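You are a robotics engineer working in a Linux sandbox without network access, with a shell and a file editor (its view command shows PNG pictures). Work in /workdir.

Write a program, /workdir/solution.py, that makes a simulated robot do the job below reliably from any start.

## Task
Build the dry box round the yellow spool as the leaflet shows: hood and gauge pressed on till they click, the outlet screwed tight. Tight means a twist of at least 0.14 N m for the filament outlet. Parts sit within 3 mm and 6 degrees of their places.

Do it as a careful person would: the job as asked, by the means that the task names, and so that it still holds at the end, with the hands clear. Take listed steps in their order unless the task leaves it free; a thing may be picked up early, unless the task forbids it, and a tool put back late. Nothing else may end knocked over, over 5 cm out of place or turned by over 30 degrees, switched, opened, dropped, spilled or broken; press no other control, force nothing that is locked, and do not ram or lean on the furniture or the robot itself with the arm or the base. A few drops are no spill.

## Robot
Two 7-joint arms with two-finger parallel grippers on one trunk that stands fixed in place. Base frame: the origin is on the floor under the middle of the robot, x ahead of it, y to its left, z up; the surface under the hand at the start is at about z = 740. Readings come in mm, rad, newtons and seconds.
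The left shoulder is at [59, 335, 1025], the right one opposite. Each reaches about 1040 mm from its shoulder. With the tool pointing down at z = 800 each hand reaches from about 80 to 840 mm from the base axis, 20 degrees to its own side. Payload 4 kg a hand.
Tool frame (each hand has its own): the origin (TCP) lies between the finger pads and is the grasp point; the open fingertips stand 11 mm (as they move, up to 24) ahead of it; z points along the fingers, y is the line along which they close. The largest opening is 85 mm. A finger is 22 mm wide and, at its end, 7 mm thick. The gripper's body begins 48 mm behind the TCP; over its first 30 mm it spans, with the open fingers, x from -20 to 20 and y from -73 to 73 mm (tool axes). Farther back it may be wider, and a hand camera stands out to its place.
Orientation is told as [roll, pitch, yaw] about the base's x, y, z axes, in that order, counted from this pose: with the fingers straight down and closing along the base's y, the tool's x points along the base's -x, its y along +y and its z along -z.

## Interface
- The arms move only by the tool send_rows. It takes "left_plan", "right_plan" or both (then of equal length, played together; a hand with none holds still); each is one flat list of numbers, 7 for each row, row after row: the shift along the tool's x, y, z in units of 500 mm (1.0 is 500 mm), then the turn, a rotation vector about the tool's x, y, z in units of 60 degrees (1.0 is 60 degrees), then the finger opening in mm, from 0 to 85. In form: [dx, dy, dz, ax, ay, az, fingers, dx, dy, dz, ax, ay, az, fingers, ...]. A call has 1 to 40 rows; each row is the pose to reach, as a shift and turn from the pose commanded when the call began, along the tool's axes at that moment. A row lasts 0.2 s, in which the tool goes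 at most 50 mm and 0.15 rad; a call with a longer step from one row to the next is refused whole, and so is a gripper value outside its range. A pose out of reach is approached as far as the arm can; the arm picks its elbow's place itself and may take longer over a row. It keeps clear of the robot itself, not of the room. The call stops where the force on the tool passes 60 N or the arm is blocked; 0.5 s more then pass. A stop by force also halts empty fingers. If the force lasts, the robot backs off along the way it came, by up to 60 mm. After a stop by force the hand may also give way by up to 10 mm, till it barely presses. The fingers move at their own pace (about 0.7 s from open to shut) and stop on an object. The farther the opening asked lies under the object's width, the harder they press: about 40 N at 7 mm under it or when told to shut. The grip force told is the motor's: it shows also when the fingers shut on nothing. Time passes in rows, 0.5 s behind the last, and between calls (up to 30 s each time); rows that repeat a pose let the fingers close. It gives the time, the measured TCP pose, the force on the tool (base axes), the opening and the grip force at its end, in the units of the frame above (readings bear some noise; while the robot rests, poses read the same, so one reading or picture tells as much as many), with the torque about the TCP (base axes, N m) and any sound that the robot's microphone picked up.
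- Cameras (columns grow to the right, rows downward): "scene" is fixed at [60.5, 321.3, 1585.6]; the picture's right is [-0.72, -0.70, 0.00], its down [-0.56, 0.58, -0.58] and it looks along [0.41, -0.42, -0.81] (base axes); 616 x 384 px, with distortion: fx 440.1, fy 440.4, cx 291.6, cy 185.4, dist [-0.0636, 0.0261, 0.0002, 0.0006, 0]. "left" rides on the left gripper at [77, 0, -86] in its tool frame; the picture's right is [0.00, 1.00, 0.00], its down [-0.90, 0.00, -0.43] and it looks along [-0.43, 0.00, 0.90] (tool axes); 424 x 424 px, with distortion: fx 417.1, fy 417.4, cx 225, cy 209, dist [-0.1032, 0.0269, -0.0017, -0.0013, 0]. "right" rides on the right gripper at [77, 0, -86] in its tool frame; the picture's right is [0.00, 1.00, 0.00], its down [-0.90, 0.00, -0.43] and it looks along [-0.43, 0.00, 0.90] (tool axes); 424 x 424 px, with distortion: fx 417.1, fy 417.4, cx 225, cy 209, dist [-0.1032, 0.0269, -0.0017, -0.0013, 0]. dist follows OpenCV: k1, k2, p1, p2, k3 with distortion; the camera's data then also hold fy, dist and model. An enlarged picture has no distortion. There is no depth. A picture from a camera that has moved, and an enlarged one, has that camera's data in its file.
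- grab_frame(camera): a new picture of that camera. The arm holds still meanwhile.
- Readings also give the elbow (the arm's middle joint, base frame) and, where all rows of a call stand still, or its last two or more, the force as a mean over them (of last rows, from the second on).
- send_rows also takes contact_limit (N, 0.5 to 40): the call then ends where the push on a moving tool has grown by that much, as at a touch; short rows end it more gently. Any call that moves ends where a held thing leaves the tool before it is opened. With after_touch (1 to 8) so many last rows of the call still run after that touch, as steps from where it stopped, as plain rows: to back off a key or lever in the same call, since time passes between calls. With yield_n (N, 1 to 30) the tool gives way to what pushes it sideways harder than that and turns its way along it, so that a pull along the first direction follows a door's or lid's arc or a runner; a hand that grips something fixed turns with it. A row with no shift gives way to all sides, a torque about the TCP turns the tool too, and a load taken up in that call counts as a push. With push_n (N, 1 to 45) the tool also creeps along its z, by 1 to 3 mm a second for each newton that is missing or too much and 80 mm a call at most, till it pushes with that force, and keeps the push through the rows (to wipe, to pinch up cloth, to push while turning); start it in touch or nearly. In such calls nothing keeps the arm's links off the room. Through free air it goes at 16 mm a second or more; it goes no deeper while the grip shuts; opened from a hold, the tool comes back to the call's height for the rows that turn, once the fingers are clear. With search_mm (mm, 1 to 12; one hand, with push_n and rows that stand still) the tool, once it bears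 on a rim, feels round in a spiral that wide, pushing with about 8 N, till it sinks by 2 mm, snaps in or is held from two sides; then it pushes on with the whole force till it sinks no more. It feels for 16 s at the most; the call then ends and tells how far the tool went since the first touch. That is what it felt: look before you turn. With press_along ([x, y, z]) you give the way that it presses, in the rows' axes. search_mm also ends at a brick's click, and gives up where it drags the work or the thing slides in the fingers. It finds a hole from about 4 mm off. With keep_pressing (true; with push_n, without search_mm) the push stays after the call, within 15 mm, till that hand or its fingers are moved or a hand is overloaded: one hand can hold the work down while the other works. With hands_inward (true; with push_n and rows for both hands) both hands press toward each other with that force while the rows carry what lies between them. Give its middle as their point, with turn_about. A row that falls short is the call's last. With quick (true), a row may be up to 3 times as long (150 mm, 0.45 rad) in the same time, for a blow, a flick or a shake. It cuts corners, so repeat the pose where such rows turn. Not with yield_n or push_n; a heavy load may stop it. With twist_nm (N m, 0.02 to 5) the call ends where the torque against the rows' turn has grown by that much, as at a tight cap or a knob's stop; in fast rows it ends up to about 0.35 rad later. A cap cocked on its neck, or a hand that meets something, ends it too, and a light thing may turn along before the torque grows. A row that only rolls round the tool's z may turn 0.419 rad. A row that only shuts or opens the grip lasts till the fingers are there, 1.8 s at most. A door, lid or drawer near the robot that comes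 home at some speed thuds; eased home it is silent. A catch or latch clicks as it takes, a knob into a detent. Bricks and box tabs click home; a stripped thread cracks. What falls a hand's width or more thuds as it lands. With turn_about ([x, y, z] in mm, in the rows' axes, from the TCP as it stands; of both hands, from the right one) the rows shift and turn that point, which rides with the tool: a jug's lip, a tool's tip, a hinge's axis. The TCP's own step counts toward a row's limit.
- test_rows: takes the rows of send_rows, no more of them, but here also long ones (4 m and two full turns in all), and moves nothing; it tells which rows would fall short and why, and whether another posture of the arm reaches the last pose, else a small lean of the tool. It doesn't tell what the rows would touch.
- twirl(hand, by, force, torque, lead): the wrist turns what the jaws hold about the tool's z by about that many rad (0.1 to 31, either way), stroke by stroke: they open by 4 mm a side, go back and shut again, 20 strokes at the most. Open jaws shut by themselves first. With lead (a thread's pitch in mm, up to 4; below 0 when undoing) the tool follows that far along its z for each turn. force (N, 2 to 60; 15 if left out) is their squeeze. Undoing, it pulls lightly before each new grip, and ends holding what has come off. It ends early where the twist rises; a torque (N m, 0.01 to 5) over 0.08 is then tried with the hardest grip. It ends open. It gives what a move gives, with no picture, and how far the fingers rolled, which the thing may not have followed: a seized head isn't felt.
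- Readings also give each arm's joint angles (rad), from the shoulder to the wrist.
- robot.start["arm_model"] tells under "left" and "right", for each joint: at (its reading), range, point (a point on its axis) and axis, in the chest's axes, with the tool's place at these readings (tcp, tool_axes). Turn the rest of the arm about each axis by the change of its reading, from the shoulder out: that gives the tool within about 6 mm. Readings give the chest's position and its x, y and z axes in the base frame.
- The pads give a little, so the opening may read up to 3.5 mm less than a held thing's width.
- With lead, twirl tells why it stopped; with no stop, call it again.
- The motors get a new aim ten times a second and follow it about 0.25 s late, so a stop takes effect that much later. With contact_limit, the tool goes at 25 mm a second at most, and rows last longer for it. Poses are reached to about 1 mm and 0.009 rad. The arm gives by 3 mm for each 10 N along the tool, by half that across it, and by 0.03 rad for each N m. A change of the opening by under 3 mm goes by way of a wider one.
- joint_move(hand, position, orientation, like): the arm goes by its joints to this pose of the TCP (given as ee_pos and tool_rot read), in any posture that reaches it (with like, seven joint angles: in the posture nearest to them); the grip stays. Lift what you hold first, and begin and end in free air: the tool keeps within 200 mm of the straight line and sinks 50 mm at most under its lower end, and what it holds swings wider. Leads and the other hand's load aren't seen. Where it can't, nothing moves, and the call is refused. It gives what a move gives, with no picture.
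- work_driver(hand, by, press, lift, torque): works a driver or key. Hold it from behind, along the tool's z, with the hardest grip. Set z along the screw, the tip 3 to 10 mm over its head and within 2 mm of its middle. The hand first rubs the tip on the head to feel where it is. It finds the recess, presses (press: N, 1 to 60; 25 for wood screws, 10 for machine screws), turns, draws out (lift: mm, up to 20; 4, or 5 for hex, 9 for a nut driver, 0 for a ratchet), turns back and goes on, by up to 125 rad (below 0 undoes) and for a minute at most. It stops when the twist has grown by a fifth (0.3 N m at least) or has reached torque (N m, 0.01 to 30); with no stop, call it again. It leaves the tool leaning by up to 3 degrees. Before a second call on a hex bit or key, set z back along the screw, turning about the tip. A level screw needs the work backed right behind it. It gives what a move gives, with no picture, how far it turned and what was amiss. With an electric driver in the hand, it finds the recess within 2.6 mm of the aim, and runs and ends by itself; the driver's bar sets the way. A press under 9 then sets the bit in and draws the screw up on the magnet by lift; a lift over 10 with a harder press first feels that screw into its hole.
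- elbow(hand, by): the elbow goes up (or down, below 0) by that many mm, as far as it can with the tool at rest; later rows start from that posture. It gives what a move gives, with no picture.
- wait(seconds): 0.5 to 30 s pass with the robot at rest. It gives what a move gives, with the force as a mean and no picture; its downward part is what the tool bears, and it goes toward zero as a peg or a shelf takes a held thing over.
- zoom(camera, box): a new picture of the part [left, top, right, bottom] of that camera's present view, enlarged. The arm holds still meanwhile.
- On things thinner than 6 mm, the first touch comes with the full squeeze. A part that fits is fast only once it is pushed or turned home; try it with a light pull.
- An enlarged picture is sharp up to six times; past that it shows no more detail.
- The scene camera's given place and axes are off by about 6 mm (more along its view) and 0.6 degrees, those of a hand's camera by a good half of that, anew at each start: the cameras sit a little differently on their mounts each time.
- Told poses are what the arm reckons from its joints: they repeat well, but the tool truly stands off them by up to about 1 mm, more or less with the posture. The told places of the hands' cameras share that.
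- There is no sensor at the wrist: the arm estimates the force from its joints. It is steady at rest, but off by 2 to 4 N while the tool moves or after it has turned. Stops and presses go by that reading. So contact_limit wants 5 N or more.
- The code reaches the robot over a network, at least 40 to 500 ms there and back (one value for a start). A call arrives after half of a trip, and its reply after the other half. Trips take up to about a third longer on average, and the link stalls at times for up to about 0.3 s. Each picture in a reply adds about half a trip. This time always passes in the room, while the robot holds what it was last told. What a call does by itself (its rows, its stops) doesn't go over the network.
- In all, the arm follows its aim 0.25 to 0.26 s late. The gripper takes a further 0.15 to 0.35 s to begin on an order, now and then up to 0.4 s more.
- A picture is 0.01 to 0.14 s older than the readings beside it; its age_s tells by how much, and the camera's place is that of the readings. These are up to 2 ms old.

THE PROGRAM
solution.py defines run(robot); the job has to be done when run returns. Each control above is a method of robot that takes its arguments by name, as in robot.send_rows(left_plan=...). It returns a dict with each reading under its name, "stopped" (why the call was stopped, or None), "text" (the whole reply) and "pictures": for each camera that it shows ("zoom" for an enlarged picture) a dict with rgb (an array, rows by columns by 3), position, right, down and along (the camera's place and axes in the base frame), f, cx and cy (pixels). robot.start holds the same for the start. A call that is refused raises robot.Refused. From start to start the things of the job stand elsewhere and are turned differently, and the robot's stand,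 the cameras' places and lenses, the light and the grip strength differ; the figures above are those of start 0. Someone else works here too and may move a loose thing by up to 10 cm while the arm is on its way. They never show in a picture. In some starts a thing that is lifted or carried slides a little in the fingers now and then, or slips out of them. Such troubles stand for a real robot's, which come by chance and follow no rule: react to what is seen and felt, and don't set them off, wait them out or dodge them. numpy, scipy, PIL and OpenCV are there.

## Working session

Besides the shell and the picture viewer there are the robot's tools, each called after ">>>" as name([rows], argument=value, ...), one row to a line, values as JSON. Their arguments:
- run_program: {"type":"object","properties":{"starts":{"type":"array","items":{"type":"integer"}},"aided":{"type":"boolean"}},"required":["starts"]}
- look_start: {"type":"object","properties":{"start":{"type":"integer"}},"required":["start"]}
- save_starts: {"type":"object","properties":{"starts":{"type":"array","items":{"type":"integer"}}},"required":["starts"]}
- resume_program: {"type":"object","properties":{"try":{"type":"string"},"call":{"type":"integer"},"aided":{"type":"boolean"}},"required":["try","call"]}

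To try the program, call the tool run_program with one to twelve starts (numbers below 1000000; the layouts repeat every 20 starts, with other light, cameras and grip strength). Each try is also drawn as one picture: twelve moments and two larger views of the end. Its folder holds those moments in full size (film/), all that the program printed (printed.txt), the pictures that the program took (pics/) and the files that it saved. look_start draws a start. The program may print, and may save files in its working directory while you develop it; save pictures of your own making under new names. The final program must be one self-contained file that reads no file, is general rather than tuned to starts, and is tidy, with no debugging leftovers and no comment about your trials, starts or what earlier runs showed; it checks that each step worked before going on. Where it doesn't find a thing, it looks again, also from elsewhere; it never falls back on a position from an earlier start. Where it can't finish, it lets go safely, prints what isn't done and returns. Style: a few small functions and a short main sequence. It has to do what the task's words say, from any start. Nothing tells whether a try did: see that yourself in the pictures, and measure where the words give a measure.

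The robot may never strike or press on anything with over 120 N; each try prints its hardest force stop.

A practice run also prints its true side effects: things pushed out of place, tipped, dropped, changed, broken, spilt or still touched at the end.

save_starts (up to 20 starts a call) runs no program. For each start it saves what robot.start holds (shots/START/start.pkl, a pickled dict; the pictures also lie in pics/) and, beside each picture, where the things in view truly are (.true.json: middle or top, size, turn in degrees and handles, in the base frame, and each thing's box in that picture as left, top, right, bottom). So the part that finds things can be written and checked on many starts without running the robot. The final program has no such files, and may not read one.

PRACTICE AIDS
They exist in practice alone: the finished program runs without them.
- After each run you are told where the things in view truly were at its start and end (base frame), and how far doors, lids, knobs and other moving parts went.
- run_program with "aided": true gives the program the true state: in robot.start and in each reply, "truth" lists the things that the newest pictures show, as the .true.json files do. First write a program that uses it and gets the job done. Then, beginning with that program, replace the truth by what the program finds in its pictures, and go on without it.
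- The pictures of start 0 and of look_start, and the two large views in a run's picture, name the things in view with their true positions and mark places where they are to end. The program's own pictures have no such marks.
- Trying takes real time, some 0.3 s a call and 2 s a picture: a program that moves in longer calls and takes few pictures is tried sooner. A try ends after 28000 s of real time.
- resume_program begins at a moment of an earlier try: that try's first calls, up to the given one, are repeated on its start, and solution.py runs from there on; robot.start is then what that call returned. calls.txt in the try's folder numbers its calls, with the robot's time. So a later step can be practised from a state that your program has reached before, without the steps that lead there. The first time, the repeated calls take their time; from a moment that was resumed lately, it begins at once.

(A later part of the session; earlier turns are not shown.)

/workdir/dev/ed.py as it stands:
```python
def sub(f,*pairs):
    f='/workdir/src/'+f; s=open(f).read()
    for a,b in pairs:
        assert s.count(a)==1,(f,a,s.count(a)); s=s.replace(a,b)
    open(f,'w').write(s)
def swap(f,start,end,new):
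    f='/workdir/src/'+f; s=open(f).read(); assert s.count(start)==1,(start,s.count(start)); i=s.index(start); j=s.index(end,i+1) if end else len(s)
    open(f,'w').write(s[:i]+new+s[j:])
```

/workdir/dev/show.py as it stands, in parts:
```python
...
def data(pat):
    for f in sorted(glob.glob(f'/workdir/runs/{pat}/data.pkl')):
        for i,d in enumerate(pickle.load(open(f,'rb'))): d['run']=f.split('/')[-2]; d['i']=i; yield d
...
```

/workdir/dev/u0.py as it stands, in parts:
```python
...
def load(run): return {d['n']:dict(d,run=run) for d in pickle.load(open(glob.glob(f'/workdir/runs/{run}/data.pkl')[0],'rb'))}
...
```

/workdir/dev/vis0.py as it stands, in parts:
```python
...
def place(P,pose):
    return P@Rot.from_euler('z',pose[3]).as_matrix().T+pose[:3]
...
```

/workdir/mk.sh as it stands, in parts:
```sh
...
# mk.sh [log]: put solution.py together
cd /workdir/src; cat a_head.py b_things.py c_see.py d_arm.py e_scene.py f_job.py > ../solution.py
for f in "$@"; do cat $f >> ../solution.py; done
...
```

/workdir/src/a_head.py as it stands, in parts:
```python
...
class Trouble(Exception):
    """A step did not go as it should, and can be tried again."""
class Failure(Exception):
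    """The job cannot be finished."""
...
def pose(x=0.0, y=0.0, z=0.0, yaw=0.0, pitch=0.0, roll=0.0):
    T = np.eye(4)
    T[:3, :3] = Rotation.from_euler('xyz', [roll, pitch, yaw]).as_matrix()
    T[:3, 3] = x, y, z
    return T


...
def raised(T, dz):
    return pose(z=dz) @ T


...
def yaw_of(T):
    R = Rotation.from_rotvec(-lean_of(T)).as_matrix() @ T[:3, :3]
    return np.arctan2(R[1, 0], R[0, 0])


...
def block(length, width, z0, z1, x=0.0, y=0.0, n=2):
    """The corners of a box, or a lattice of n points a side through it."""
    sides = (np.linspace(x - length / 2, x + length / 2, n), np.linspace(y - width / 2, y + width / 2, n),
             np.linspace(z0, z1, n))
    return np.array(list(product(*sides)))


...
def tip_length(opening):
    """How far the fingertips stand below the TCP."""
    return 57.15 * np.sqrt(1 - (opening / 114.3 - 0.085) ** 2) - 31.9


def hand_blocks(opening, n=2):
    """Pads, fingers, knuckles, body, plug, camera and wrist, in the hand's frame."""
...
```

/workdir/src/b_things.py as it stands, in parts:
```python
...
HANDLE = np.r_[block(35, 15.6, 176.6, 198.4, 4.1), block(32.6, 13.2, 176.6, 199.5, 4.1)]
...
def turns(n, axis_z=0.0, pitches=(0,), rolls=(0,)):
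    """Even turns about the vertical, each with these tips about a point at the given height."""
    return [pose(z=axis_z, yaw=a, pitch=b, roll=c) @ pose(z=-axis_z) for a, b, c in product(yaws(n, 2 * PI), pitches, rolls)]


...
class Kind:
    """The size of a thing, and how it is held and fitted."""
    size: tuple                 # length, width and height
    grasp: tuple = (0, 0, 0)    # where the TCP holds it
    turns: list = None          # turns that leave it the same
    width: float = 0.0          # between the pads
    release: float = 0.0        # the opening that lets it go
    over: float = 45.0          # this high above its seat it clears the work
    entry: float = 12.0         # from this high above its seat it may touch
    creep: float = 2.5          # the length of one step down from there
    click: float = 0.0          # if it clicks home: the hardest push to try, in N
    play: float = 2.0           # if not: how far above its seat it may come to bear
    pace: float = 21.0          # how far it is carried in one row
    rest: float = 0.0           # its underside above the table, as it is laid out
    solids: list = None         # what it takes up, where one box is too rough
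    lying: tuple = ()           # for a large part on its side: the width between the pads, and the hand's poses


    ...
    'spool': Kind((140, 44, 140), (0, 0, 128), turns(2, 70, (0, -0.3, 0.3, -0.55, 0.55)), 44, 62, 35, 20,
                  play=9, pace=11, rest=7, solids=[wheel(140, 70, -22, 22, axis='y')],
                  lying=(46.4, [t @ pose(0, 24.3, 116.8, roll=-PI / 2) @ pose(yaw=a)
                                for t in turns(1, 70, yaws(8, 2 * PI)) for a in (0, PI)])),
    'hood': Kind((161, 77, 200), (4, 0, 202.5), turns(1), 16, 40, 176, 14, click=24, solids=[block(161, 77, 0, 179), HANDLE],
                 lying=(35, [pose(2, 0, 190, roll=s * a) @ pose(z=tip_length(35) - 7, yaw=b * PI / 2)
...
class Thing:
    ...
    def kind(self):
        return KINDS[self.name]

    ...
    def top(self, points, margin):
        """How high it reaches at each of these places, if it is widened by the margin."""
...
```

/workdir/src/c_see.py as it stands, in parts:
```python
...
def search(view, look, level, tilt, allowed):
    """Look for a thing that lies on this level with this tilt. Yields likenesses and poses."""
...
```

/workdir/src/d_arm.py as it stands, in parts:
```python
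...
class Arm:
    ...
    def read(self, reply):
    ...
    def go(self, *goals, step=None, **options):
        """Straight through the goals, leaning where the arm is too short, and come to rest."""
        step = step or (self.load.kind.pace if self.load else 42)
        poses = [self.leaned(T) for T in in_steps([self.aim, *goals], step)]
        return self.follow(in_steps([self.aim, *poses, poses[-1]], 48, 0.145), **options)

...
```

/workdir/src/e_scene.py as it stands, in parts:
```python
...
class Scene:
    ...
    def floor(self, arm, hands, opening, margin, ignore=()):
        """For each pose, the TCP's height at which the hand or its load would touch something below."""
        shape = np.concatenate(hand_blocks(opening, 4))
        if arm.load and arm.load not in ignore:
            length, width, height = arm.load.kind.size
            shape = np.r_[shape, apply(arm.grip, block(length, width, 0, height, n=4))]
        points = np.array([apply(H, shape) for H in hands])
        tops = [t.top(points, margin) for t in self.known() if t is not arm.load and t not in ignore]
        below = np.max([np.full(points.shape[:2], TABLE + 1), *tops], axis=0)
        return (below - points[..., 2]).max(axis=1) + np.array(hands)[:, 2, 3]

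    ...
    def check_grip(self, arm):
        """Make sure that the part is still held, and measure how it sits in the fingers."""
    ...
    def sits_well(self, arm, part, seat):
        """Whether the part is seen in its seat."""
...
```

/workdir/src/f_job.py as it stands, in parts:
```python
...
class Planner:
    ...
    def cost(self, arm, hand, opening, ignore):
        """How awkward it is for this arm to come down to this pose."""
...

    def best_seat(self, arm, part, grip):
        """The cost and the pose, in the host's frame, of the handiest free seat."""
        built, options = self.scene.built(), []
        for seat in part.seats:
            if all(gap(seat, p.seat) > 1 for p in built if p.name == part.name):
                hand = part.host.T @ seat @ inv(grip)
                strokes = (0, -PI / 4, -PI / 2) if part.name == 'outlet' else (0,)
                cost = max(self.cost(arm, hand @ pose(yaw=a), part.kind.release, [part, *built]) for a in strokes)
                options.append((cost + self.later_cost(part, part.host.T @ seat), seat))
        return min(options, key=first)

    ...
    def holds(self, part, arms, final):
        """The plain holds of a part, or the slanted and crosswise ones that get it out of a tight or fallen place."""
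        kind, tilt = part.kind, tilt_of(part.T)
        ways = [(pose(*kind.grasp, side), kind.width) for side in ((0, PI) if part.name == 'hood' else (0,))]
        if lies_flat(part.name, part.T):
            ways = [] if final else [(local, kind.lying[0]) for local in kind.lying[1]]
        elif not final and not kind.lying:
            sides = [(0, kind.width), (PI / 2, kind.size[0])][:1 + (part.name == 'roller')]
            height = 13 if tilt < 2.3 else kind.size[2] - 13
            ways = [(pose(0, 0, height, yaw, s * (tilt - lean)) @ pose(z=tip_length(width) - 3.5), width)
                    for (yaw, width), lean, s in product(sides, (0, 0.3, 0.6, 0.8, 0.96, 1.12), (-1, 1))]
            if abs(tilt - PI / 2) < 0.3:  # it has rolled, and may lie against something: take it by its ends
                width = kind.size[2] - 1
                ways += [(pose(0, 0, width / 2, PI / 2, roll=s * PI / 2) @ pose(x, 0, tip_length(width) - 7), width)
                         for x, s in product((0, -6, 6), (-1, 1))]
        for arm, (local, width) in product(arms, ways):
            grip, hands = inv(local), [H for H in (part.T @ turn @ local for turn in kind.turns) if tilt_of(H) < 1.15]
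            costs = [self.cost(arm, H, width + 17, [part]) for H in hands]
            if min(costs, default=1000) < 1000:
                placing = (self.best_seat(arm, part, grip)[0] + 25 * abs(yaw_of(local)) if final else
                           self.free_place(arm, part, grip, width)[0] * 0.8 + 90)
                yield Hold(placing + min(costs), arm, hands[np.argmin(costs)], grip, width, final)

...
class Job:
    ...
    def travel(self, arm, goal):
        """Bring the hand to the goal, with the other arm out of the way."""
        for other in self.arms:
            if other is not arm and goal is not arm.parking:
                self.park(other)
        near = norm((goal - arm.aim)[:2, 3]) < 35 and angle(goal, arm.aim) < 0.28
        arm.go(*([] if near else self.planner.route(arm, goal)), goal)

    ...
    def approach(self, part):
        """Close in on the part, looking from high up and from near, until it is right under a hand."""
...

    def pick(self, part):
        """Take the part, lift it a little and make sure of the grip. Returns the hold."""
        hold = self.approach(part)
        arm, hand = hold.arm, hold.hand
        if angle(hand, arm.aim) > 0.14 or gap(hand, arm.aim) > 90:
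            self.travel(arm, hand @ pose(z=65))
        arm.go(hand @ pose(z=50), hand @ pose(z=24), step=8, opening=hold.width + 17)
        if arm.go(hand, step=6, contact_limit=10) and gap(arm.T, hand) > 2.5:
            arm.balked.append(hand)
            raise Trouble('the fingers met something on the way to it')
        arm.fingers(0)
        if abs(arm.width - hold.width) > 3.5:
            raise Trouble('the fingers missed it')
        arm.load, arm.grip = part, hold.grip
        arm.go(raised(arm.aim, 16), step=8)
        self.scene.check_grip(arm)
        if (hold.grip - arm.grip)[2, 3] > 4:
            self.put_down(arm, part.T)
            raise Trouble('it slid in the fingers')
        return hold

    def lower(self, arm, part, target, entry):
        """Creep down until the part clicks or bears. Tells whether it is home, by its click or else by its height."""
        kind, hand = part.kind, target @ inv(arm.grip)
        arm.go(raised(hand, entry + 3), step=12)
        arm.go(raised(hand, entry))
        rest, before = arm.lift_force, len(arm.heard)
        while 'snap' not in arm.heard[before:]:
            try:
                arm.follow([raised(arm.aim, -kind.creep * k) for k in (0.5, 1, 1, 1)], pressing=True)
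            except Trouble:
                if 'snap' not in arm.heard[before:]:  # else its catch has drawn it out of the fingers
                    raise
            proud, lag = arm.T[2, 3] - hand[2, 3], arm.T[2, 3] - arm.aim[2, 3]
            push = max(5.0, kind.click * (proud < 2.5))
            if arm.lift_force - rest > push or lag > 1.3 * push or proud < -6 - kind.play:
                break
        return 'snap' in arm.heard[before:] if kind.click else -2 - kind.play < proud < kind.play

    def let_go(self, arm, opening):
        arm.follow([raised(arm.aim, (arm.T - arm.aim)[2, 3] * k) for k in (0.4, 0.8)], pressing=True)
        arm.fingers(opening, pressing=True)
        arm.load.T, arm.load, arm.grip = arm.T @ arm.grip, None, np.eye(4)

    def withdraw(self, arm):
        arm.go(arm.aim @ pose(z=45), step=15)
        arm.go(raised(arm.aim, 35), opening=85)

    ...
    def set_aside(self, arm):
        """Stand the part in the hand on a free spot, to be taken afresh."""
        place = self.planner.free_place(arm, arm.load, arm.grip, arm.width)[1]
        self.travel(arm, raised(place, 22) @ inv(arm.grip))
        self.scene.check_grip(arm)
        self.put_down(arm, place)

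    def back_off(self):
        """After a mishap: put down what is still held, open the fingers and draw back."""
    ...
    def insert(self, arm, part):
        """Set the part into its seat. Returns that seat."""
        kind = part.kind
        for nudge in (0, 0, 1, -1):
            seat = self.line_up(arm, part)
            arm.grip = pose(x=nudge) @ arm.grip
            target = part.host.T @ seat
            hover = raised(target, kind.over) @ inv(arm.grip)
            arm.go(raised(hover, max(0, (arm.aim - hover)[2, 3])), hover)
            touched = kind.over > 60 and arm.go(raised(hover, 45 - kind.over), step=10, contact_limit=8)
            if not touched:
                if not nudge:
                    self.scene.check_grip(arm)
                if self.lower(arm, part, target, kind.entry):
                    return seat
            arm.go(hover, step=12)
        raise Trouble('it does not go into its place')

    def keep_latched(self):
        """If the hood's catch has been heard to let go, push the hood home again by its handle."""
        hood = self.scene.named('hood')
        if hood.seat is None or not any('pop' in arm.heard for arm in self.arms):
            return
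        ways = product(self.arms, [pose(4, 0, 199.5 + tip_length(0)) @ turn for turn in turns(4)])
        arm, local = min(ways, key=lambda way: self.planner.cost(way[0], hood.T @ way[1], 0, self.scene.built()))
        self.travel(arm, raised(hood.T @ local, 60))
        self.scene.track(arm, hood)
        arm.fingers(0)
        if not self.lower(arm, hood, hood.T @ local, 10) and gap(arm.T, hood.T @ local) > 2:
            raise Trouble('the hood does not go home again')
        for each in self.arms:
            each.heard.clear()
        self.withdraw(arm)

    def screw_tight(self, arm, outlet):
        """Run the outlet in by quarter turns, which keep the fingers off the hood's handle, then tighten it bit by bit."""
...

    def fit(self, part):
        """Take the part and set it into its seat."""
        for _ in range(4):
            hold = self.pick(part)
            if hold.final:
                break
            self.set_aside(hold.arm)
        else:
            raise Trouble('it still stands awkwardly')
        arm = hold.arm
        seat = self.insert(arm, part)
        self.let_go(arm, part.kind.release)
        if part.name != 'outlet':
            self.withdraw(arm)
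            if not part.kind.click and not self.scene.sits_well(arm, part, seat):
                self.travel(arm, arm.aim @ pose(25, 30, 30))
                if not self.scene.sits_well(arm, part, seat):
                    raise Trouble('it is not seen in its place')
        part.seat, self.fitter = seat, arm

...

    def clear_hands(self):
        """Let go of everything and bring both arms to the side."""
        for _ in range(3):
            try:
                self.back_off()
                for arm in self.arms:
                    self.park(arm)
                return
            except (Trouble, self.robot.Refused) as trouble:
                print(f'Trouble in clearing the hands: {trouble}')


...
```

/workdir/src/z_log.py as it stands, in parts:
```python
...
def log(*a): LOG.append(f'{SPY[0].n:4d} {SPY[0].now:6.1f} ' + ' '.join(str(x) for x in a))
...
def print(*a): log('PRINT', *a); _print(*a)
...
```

View /tmp/m.png

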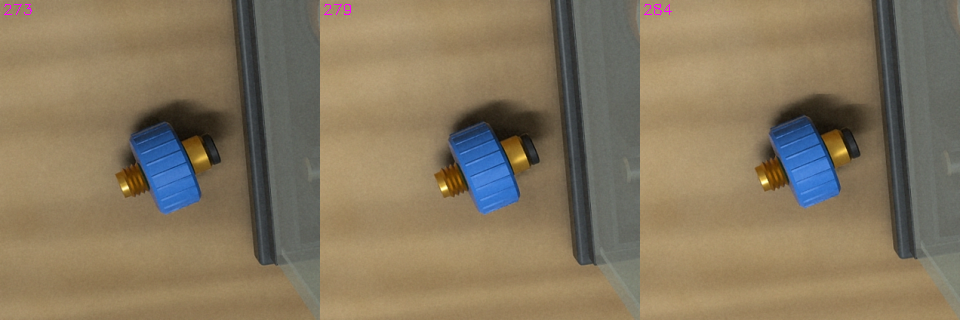

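```bash
cd /workdir; python - <<'EOF'
import glob,pickle,numpy as np,re,collections
slides=collections.defaultdict(list); drops=collections.Counter(); n=0
for r in sorted(glob.glob('runs/0[45]*_start*')):
    try: L=open(r+'/log.txt').read()
    except: continue
    if 'leaflet' not in L or 'LOWER pod' not in L: continue
    n+=1
    part=None; z0=None
    for l in L.split('\n'):
        m=re.search(r'PICK (\w+) .* (True|False)$',l)
        if m: part=m[1]; final=m[2]=='True'; z0={'pod':30,'roller':32,'spool':128,'hood':202.5,'gauge':31.5,'outlet':32}[part]; cur=[0]; slides[part].append(cur)
        m=re.search(r'grip [\d.]+ \[\s*(\S+)\s+(\S+)\s+(\S+?)\s*\]',l)
        if m and final: cur[0]=max(cur[0],-float(m[3])-z0)
        m=re.search(r'Trouble with the (\w+): .*(held thing|slipped out)',l)
        if m: drops[m[1]]+=1
    try: D=pickle.load(open(r+'/data.pkl','rb'))
    except: continue
    for name in ('outlet stand','spool chock','dry box leaflet'):
        ts=[(d['n'],t) for d in D for t in d['truth'] if t['name']==name]
        if ts:
            dd=np.linalg.norm(np.subtract(ts[-1][1]['centre'],ts[0][1]['centre'])); dy=(ts[-1][1]['yaw']-ts[0][1]['yaw']+180)%360-180
            if dd>12 or abs(dy)>10: print(r[5:],name,round(dd),dy,ts[-1][1]['tilt'])
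print(n,'runs; drops',drops)
for k,v in slides.items(): print(k,len(v),sorted(round(c[0]) for c in v if c[0]>3))
EOF
```

```text
048_start87 outlet stand 23 -1.0 0
050_start62 dry box leaflet 15 3.0 0
050_start88 spool chock 20 -2.0 0
050_start96 spool chock 17 -27.0 0
050_start96 dry box leaflet 14 -2.0 0
059_start142 outlet stand 62 17.0 0
059_start144 spool chock 18 11.0 0
92 runs; drops Counter({'roller': 18, 'hood': 7, 'pod': 6, 'gauge': 5, 'spool': 4, 'outlet': 3})
pod 108 [4, 16]
roller 214 []
spool 111 [5, 5, 5, 5, 6, 6, 11, 12]
hood 101 [4, 4, 5, 6, 6, 7, 13, 13, 16, 16, 17]
gauge 73 [7, 8]
outlet 73 [3]
```

```bash
cd /workdir; python - <<'EOF'
import glob,re
for r in sorted(glob.glob('runs/0[45]*_start*')):
    try: L=open(r+'/log.txt').read().split('\n')
    except: continue
    part=None; ev=[]
    for l in L:
        m=re.search(r'PICK (\w+)',l)
        if m: part=m[1]; ev.append('|') if part=='hood' else 0
        if part=='hood':
            if 'as much as was asked' in l: ev.append('touch@'+l.split(',')[-1].strip(' ]'))
            m=re.search(r'LOWER hood (\w+) proud (\S+)',l)
            if m: ev.append(m[1]+m[2])
            if 'Trouble' in l: ev.append('T:'+l.split(': ')[-1][:22])
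    if len(ev)>2: print(r[5:],*ev)
EOF
```

```text
045_start3 | False9.6 T:it slid in the fingers | True0.6
047_start82 | T:the held thing left th | True0.2
047_start85 | T:the held thing left th | T:the held thing left th
049_start85 | False3.4 | True6.1
050_start60 | T:dropped | T:the left hand fell sho T:the left hand fell sho T:the left hand fell sho T:the left hand fell sho T:the left hand fell sho T:the left hand fell sho T:the left hand fell sho T:the left hand fell sho T:the left hand fell sho
050_start62 | T:dropped T:no hand can take it T:no hand can take it T:no hand can take it T:no hand can take it T:no hand can take it T:no hand can take it
050_start65 | T:dropped | False-0.6 | True0.3
050_start67 | T:dropped | False-2.8 | True0.1
050_start68 | T:dropped | False0.7 | True0.7
050_start71 | T:dropped T:no hand can take it T:no hand can take it T:no hand can take it T:no hand can take it T:it could not be closed T:no hand can take it
050_start92 | T:dropped | True0.4
050_start93 | T:dropped | True0.3
050_start96 | T:dropped T:no hand can take it T:no hand can take it T:no hand can take it T:no hand can take it T:no hand can take it T:no hand can take it
050_start97 | T:dropped | True-0.1
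052_start118 | T:the held thing left th T:it found no way there; T:it found no way there; T:it found no way there; T:it found no way there; T:it found no way there; T:it found no way there; T:it found no way there; T:it found no way there; T:it found no way there;
058_start148 | T:the held thing left th | True1.1
059_start142 | T:the held thing left th | T:the right hand fell sh | False-9.4 T:it slid in the fingers | T:the fingers missed it | False5.6 | True0.5
059_start143 | False0.5 T:it slid in the fingers | True0.4
059_start144 | touch@1021.8 touch@1020.1 touch@1020.1 touch@1020.2 T:it does not go into it | False0.6 | False-0.4 T:it slid in the fingers | T:the held thing left th | True-0.1
```

```bash
cd /workdir; python - <<'EOF'
import glob,re,numpy as np
for r in sorted(glob.glob('runs/0[345]*_start*')):
    try: L=open(r+'/log.txt').read().split('\n')
    except: continue
    part=None
    for i,l in enumerate(L):
        m=re.search(r'PICK (\w+) \w+ \[(.*?)\]',l)
        if m: part=m[1]; p0=np.array(m[2].split(),float)
        if 'send_rows' in l and 'held thing left' in l and part in('hood','spool'):
            p=np.array(l.rsplit('[',1)[1].strip(']').split(','),float)
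            ex=[x for x in L[i:i+8] if 'examine '+part in x and 'truetilt' in x]
            print(r[5:],part,(p-p0).round(), ex[-1].split('truetilt')[1] if ex else '')
EOF
for s in 62 71 96; do grep -E "dropped|examine hood" runs/050_start$s/log.txt | tail -2 | cut -c1-140; grep -m1 "examine base" runs/050_start$s/log.txt | cut -c1-100;  grep -m1 "leaflet" runs/050_start$s/log.txt | cut -c1-100; done; cat src/z_drop.py
```

```text
034_start1 hood [-26.  35. 136.]  90
036_start4 hood [ 25. 169. 185.]  90
038_start3 spool [  -8. -384.  138.]  0
047_start82 hood [  3.  91. 186.]  0
047_start85 hood [-17. 130.  33.]  0
047_start85 hood [ -4.  26. 152.]  90
050_start65 spool [-44. -70.  41.]  90
052_start114 spool [ -3. -24.  34.]  90
052_start118 hood [-40. 106.  32.] 
058_start118 spool [  0. -35.  35.]  90
058_start148 hood [-67.  65.  32.]  0
059_start142 hood [ 12.  33. 173.]  99
059_start144 hood [ 54. 151.  57.]  0
059_start150 spool [-11. -85.  40.]  180
 287  781.6    examine hood 0.71 [ 686 -202  780] yaw -65 tilt 91 ERR [-1.   0.1  1.8] -0.4 truetilt 90
 291  805.0    examine hood 0.42 [ 664 -211  780] yaw -65 tilt 91 ERR [-22.5  -9.5   2.2] -0.3 truetilt 90
  28   40.5    examine base 0.96 [519 -28 760] yaw 87 tilt 0 ERR [-0.3 -0.1 -0. ] 0.1 truetilt 0
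  25   37.1 leaflet 0.62 [841 -50 873] yaw -84 tilt 0
 725 3045.7    examine hood 0.59 [531   7 815] yaw -29 tilt 68 ERR [-2.5  0.2  3.6] -0.7 truetilt 70
 730 3069.6    examine hood 0.66 [531   7 815] yaw 151 tilt 68 ERR [-2.3  0.2  3.7] -0.5 truetilt 70
  28   44.5    examine base 0.93 [542  90 760] yaw 140 tilt 0 ERR [-0.3 -0.3  0. ] -0.1 truetilt 0
  25   42.4 leaflet 0.65 [781 104 873] yaw -93 tilt 0
 325  891.4    examine hood 0.52 [598 168 793] yaw -5 tilt 96 ERR [-13.7  18.8  -5.3] 83.6 truetilt 104
 328  905.9    examine hood 0.58 [596 130 797] yaw 13 tilt 88 ERR [-15.8 -19.   -0.8] -78.5 truetilt 104
  28   33.7    examine base 1.03 [420  10 760] yaw 94 tilt 0 ERR [ 1.3 -0.8  0. ] -0.2 truetilt 0
  25   31.5 leaflet 0.68 [771  -1 873] yaw -93 tilt 0


# ================================================================ development: let parts fall on the way
WHAT = {'spool': (0.08, 0.45), 'hood': (0.45, 1.0)}
_follow, _line_up = Arm.follow, Job.line_up
DROP, ARMED = {}, []
def line_up(self, arm, part):
    if not DROP:
        rng = np.random.default_rng(int(self.robot.start['pictures']['scene']['rgb'].sum()))
        DROP.update({k: rng.uniform(*v) for k, v in WHAT.items()})
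    if DROP.get(part.name): ARMED.append(DROP[part.name]); DROP[part.name] = 0
    return _line_up(self, arm, part)
def follow(self, poses, opening=None, pressing=False, **options):
    if not (ARMED and self.load):
        return _follow(self, poses, opening, pressing, **options)
    at = ARMED.pop(); k = max(1, int(at * (len(poses) - 3))); a = max(0, k - 25)
    if a: _follow(self, poses[:a])
    rows = []
    for i, T in enumerate([*poses[a:k + 4]]):
        D = inv(self.aim) @ T
        rows += [*(D[:3, 3] * TO_TOOL / 500), *(Rotation.from_matrix(D[:3, :3]).as_rotvec() * TO_TOOL / (PI / 3)), 0 if a + i < k - 1 else self.width + 3]
    self.read(self.robot.send_rows(**{f'{self.name}_plan': [float(v) for v in rows]})); self.aim = self.T
    print('DROP', self.load.name, round(at, 2), self.T[:3, 3], 'call', SPY[0].n)
    self.fingers(0)
    raise Trouble('dropped')
Arm.follow, Job.line_up = follow, line_up
```

```bash
cd /workdir; cp -r src old/src_059; python - <<'EOF'
import sys; sys.path.insert(0,'dev')
from ed import sub, swap
sub('b_things.py',
("    pace: float = 21.0          # how far it is carried in one row\n",
 "    pace: float = 21.0          # how far it is carried in one row\n    sag: float = 0.0            # for a large part: how far it may slide down in the fingers on the way\n"),
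("play=9, pace=11, rest=7,", "play=9, pace=11, sag=12, rest=7,"),
("16, 40, 176, 14, click=24, solids=[block(161, 77, 0, 179), HANDLE],", "16, 40, 194, 14, click=24, sag=18,\n                 solids=[block(161, 77, 0, 179), HANDLE],"))
sub('e_scene.py',
("""        shape = np.concatenate(hand_blocks(opening, 4))
        if arm.load and arm.load not in ignore:
            length, width, height = arm.load.kind.size
""","""        shape, sag = np.concatenate(hand_blocks(opening, 4)), 0
        if arm.load and arm.load not in ignore:
            (length, width, height), sag = arm.load.kind.size, arm.load.kind.sag
"""),
("tops = [t.top(points, margin) for t", "tops = [t.top(points, margin) + sag for t"))
sub('f_job.py',
("(0, 0.3, 0.6, 0.8, 0.96, 1.12), (-1, 1))]", "leans, (-1, 1))]"),
("            height = 13 if tilt < 2.3 else kind.size[2] - 13\n",
 "            height = 13 if tilt < 2.3 else kind.size[2] - 13\n            leans = (0, 0.3, 0.6, 0.8, 0.96, 1.12) + (-0.35, -0.7) * int(tilt > 1)\n"),
("    def best_seat(self, arm, part, grip):\n", '''    def handiest(self, hand, n, opening):
        """The arm that best comes down to this pose or to one of its n even turns, and that pose."""
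        ways = product(self.arms, [hand @ turn for turn in turns(n)])
        return min(ways, key=lambda way: self.cost(*way, opening, self.scene.built()))

    def best_seat(self, arm, part, grip):
'''),
('''    def pick(self, part):
        """Take the part, lift it a little and make sure of the grip. Returns the hold."""
        hold = self.approach(part)
''','''    def pick(self, part, hold):
        """Take the part, lift it a little and make sure of the grip."""
'''),
("""            raise Trouble('it slid in the fingers')
        return hold
""","""            raise Trouble('it slid in the fingers')
"""),
("def lower(self, arm, part, target, entry):", "def lower(self, arm, part, target, entry, click=0.0):"),
("max(5.0, kind.click * (proud < 2.5))", "max(5.0, click * (proud < 2.5))"),
("arm.heard[before:] if kind.click else", "arm.heard[before:] if click else"),
("""            touched = kind.over > 60 and arm.go(raised(hover, 45 - kind.over), step=10, contact_limit=8)
            if not touched:
                if not nudge:
                    self.scene.check_grip(arm)
                if self.lower(arm, part, target, kind.entry):
                    return seat
            arm.go(hover, step=12)
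""","""            if kind.over > 60 and arm.go(raised(hover, 45 - kind.over), step=10, contact_limit=8):
                arm.go(hover, step=12)
                raise Trouble('it met something on the way down')
            if not nudge:
                self.scene.check_grip(arm)
            if self.lower(arm, part, target, kind.entry, kind.click):
                return seat
            arm.go(hover, step=12)
"""),
("""        ways = product(self.arms, [pose(4, 0, 199.5 + tip_length(0)) @ turn for turn in turns(4)])
        arm, local = min(ways, key=lambda way: self.planner.cost(way[0], hood.T @ way[1], 0, self.scene.built()))
        self.travel(arm, raised(hood.T @ local, 60))
""","""        arm, hand = self.planner.handiest(hood.T @ pose(4, 0, 199.5 + tip_length(0)), 4, 0)
        local = inv(hood.T) @ hand
        self.travel(arm, raised(hand, 60))
"""),
("hood.T @ local, 10) and gap", "hood.T @ local, 10, hood.kind.click) and gap"))
swap('f_job.py','    def fit(self, part):','    def clear_hands(self):','''    def seen_seated(self, arm, part, seat):
        """Whether the part shows in its seat, from where the hand is or else from a little aside."""
        if self.scene.sits_well(arm, part, seat):
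            return True
        self.travel(arm, arm.aim @ pose(25, 30, 30))
        return self.scene.sits_well(arm, part, seat)

    def recheck(self):
        """Fit the parts of the last step again if they are no longer in their seats."""
        built = self.scene.built()
        for part in [p for p in built if p.name == built[-1].name]:
            above = raised(pose(*part.middle, yaw_of(part.host.T @ part.seats[0])), part.kind.size[2] / 2 + 85)
            arm, hand = self.planner.handiest(above, 2, 85)
            self.travel(arm, hand)
            if not self.seen_seated(arm, part, part.seat):
                print(f'The {part.name} has left its place.')
                part.seen, part.seat = part.T, None
                self.build(part, wary=True)

    def take(self, part, wary):
        """Get the part into a hand, held so that it can be fitted. Returns that arm."""
        for _ in range(4):
            hold = self.approach(part)
            if wary and part.kind.sag and hold.final and part.host.top(part.middle, 0) < 0:
                self.recheck()  # a large part may have knocked others out as it fell
                hold = self.approach(part)
            self.pick(part, hold)
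            if hold.final:
                return hold.arm
            self.set_aside(hold.arm)
        raise Trouble('it still stands awkwardly')

    def fit(self, part, wary):
        """Take the part and set it into its seat. The hand stays round the outlet, to screw it in."""
        arm = self.take(part, wary)
        seat = self.insert(arm, part)
        self.let_go(arm, part.kind.release)
        if part.name != 'outlet':
            self.withdraw(arm)
            if not part.kind.click and not self.seen_seated(arm, part, seat):
                raise Trouble('it is not seen in its place')
        part.seat, self.fitter = seat, arm

    def build(self, part, wary=False):
        """One step of the leaflet, taken up again after each mishap."""
        loose = part.name == 'outlet'
        for attempt in range(7):
            try:
                self.back_off()
                if part.seat is None:
                    self.fit(part, wary or attempt > 0)
                if loose:
                    self.screw_tight(self.fitter, part)
                    loose = False
                return self.keep_latched()
            except (Trouble, self.robot.Refused) as trouble:
                print(f'Trouble with the {part.name}: {trouble}')
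        raise Failure(f'the {part.name} could not be fitted')

''')
EOF
./mk.sh z_log.py; cat dev/mkres.py src/z_resume.py
```

```text
1410 ../solution.py
"""mkres.py RUN CALL [stop_after]: write src/z_resume.py that restores what the program knew at that call"""
from u0 import *
import json
run,call=sys.argv[1],int(sys.argv[2]); D=load(run); n=min((k for k in D if k>=call),default=max(D)); d=D[n]
L=lambda a:None if a is None else np.round(a,5).tolist()
cams={}
for k in sorted(D): cams[D[k]['hand']]=(L(D[k]['mount']),L(D[k]['wood']))
lens={h:{k:json.load(open(f'/workdir/runs/{run}/pics/000_{h}.json'))[k] for k in ('f','cx','cy')} for h in ('left','right')} if os.path.exists(f'/workdir/runs/{run}/pics/000_left.json') else None
things=[(a,L(T),L(s)) for a,T,s in d['things']]
stop=sys.argv[3] if len(sys.argv)>3 else ''
open('/workdir/src/z_resume.py','w').write(f'''

# ================================================================ development: resume
def get_ready(self):
    s = self.scene; pool = [s.base, *s.parts, s.leaflet, s.chock, s.stand]
    for n, T, seat in {things}:
        t = next(t for t in pool if t.name == n); pool.remove(t); t.seen, t.seat = np.array(T), seat and np.array(seat)
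        if seat: t.seat = min(t.seats, key=lambda q: norm(q - t.seat))
    self.robot.start = dict(self.robot.start, pictures={lens})
    for a in self.arms:
        a.mount, a.wood = map(np.array, {cams}[a.name]); a.opening = 85 if a.width > 83 else 0
    self.fitter = self.arms[0]
Job.get_ready = get_ready
_build = Job.build
def build(self, part):
    _build(self, part)
    if part.name == {stop!r}: raise Failure('stopped on purpose')
Job.build = build
''')
print(n,[(a,None if T is None else np.round(np.array(T)[:3,3]).tolist(),s is not None) for a,T,s in things])


# ================================================================ development: resume
def get_ready(self):
    s = self.scene; pool = [s.base, *s.parts, s.leaflet, s.chock, s.stand]
    for n, T, seat in [('base', [[0.15723, -0.98756, -1e-05, 587.54326], [0.98756, 0.15723, 0.0, -29.92988], [-0.0, -1e-05, 1.0, 739.99999], [0.0, 0.0, 0.0, 1.0]], None), ('pod', [[-0.91796, -0.39667, -1e-05, 587.5432], [0.39667, -0.91796, 0.0, -29.92986], [-1e-05, 0.0, 1.0, 749.99999], [0.0, 0.0, 0.0, 1.0]], [[0.2474, -0.96891, 0.0, 0.0], [0.96891, 0.2474, 0.0, 0.0], [0.0, 0.0, 1.0, 10.0], [0.0, 0.0, 0.0, 1.0]]), ('roller', [[-0.98756, -0.15723, -1e-05, 580.9393], [0.15723, -0.98756, 0.0, -71.40741], [-1e-05, 0.0, 1.0, 761.00006], [0.0, 0.0, 0.0, 1.0]], [[0.0, -1.0, 0.0, -42.0], [1.0, 0.0, 0.0, 0.0], [0.0, 0.0, 1.0, 21.0], [0.0, 0.0, 0.0, 1.0]]), ('roller', [[-0.98756, -0.15723, -1e-05, 594.14699], [0.15723, -0.98756, 0.0, 11.54774], [-1e-05, 0.0, 1.0, 760.99992], [0.0, 0.0, 0.0, 1.0]], [[0.0, -1.0, 0.0, 42.0], [1.0, 0.0, 0.0, 0.0], [0.0, 0.0, 1.0, 21.0], [0.0, 0.0, 0.0, 1.0]]), ('spool', [[0.15723, -0.98756, -1e-05, 587.54309], [0.98756, 0.15723, 0.0, -29.92981], [-0.0, -1e-05, 1.0, 771.99999], [0.0, 0.0, 0.0, 1.0]], [[1.0, 0.0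, 0.0, 0.0], [0.0, 1.0, 0.0, 0.0], [0.0, 0.0, 1.0, 32.0], [0.0, 0.0, 0.0, 1.0]]), ('hood', [[-0.99975, -0.02258, 0.0, 618.0], [0.02258, -0.99975, 0.0, -173.2], [0.0, 0.0, 1.0, 740.0], [0.0, 0.0, 0.0, 1.0]], None), ('gauge', [[0.99951, 0.03124, 0.0, 361.51053], [-0.03124, 0.99951, -0.0, -268.93107], [-0.0, 0.0, 1.0, 740.0], [0.0, 0.0, 0.0, 1.0]], None), ('outlet', [[0.99999, -0.0054, 0.0, 433.60338], [0.0054, 0.99999, -0.0, -299.34876], [-0.0, 0.0, 1.0, 740.0], [0.0, 0.0, 0.0, 1.0]], None), ('leaflet', [[0.13954, 0.99022, 0.0, 705.0], [-0.99022, 0.13954, -0.0, 10.0], [-0.0, 0.0, 1.0, 740.0], [0.0, 0.0, 0.0, 1.0]], None), ('chock', [[-0.86772, -0.49705, -0.0, 577.43198], [0.49705, -0.86772, -0.0, 247.40259], [0.0, -0.0, 1.0, 740.0], [0.0, 0.0, 0.0, 1.0]], None), ('stand', [[0.99996, 0.00892, -0.0, 324.39525], [-0.00892, 0.99996, -0.0, -31.5118], [0.0, 0.0, 1.0, 740.0], [0.0, 0.0, 0.0, 1.0]], None)]:
        t = next(t for t in pool if t.name == n); pool.remove(t); t.seen, t.seat = np.array(T), seat and np.array(seat)
        if seat: t.seat = min(t.seats, key=lambda q: norm(q - t.seat))
    self.robot.start = dict(self.robot.start, pictures={'left': {'f': 417.1, 'cx': 225.0, 'cy': 209.0}, 'right': {'f': 417.1, 'cx': 225.0, 'cy': 209.0}})
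    for a in self.arms:
        a.mount, a.wood = map(np.array, {'right': ([[1e-05, 0.90287, 0.4299, -77.54143], [1.0, -2e-05, 3e-05, 2.13358], [4e-05, 0.4299, -0.90287, 86.38562], [0.0, 0.0, 0.0, 1.0]], [187.8889, 157.52029, 112.76267]), 'left': ([[-0.0073, 0.90264, 0.43033, -77.63184], [0.99997, 0.00662, 0.00309, -0.90946], [-6e-05, 0.43034, -0.90267, 93.45311], [0.0, 0.0, 0.0, 1.0]], [141.20711, 117.76108, 85.0632])}[a.name]); a.opening = 85 if a.width > 83 else 0
    self.fitter = self.arms[0]
Job.get_ready = get_ready
_build = Job.build
def build(self, part):
    _build(self, part)
    if part.name == 'hood': raise Failure('stopped on purpose')
Job.build = build
```

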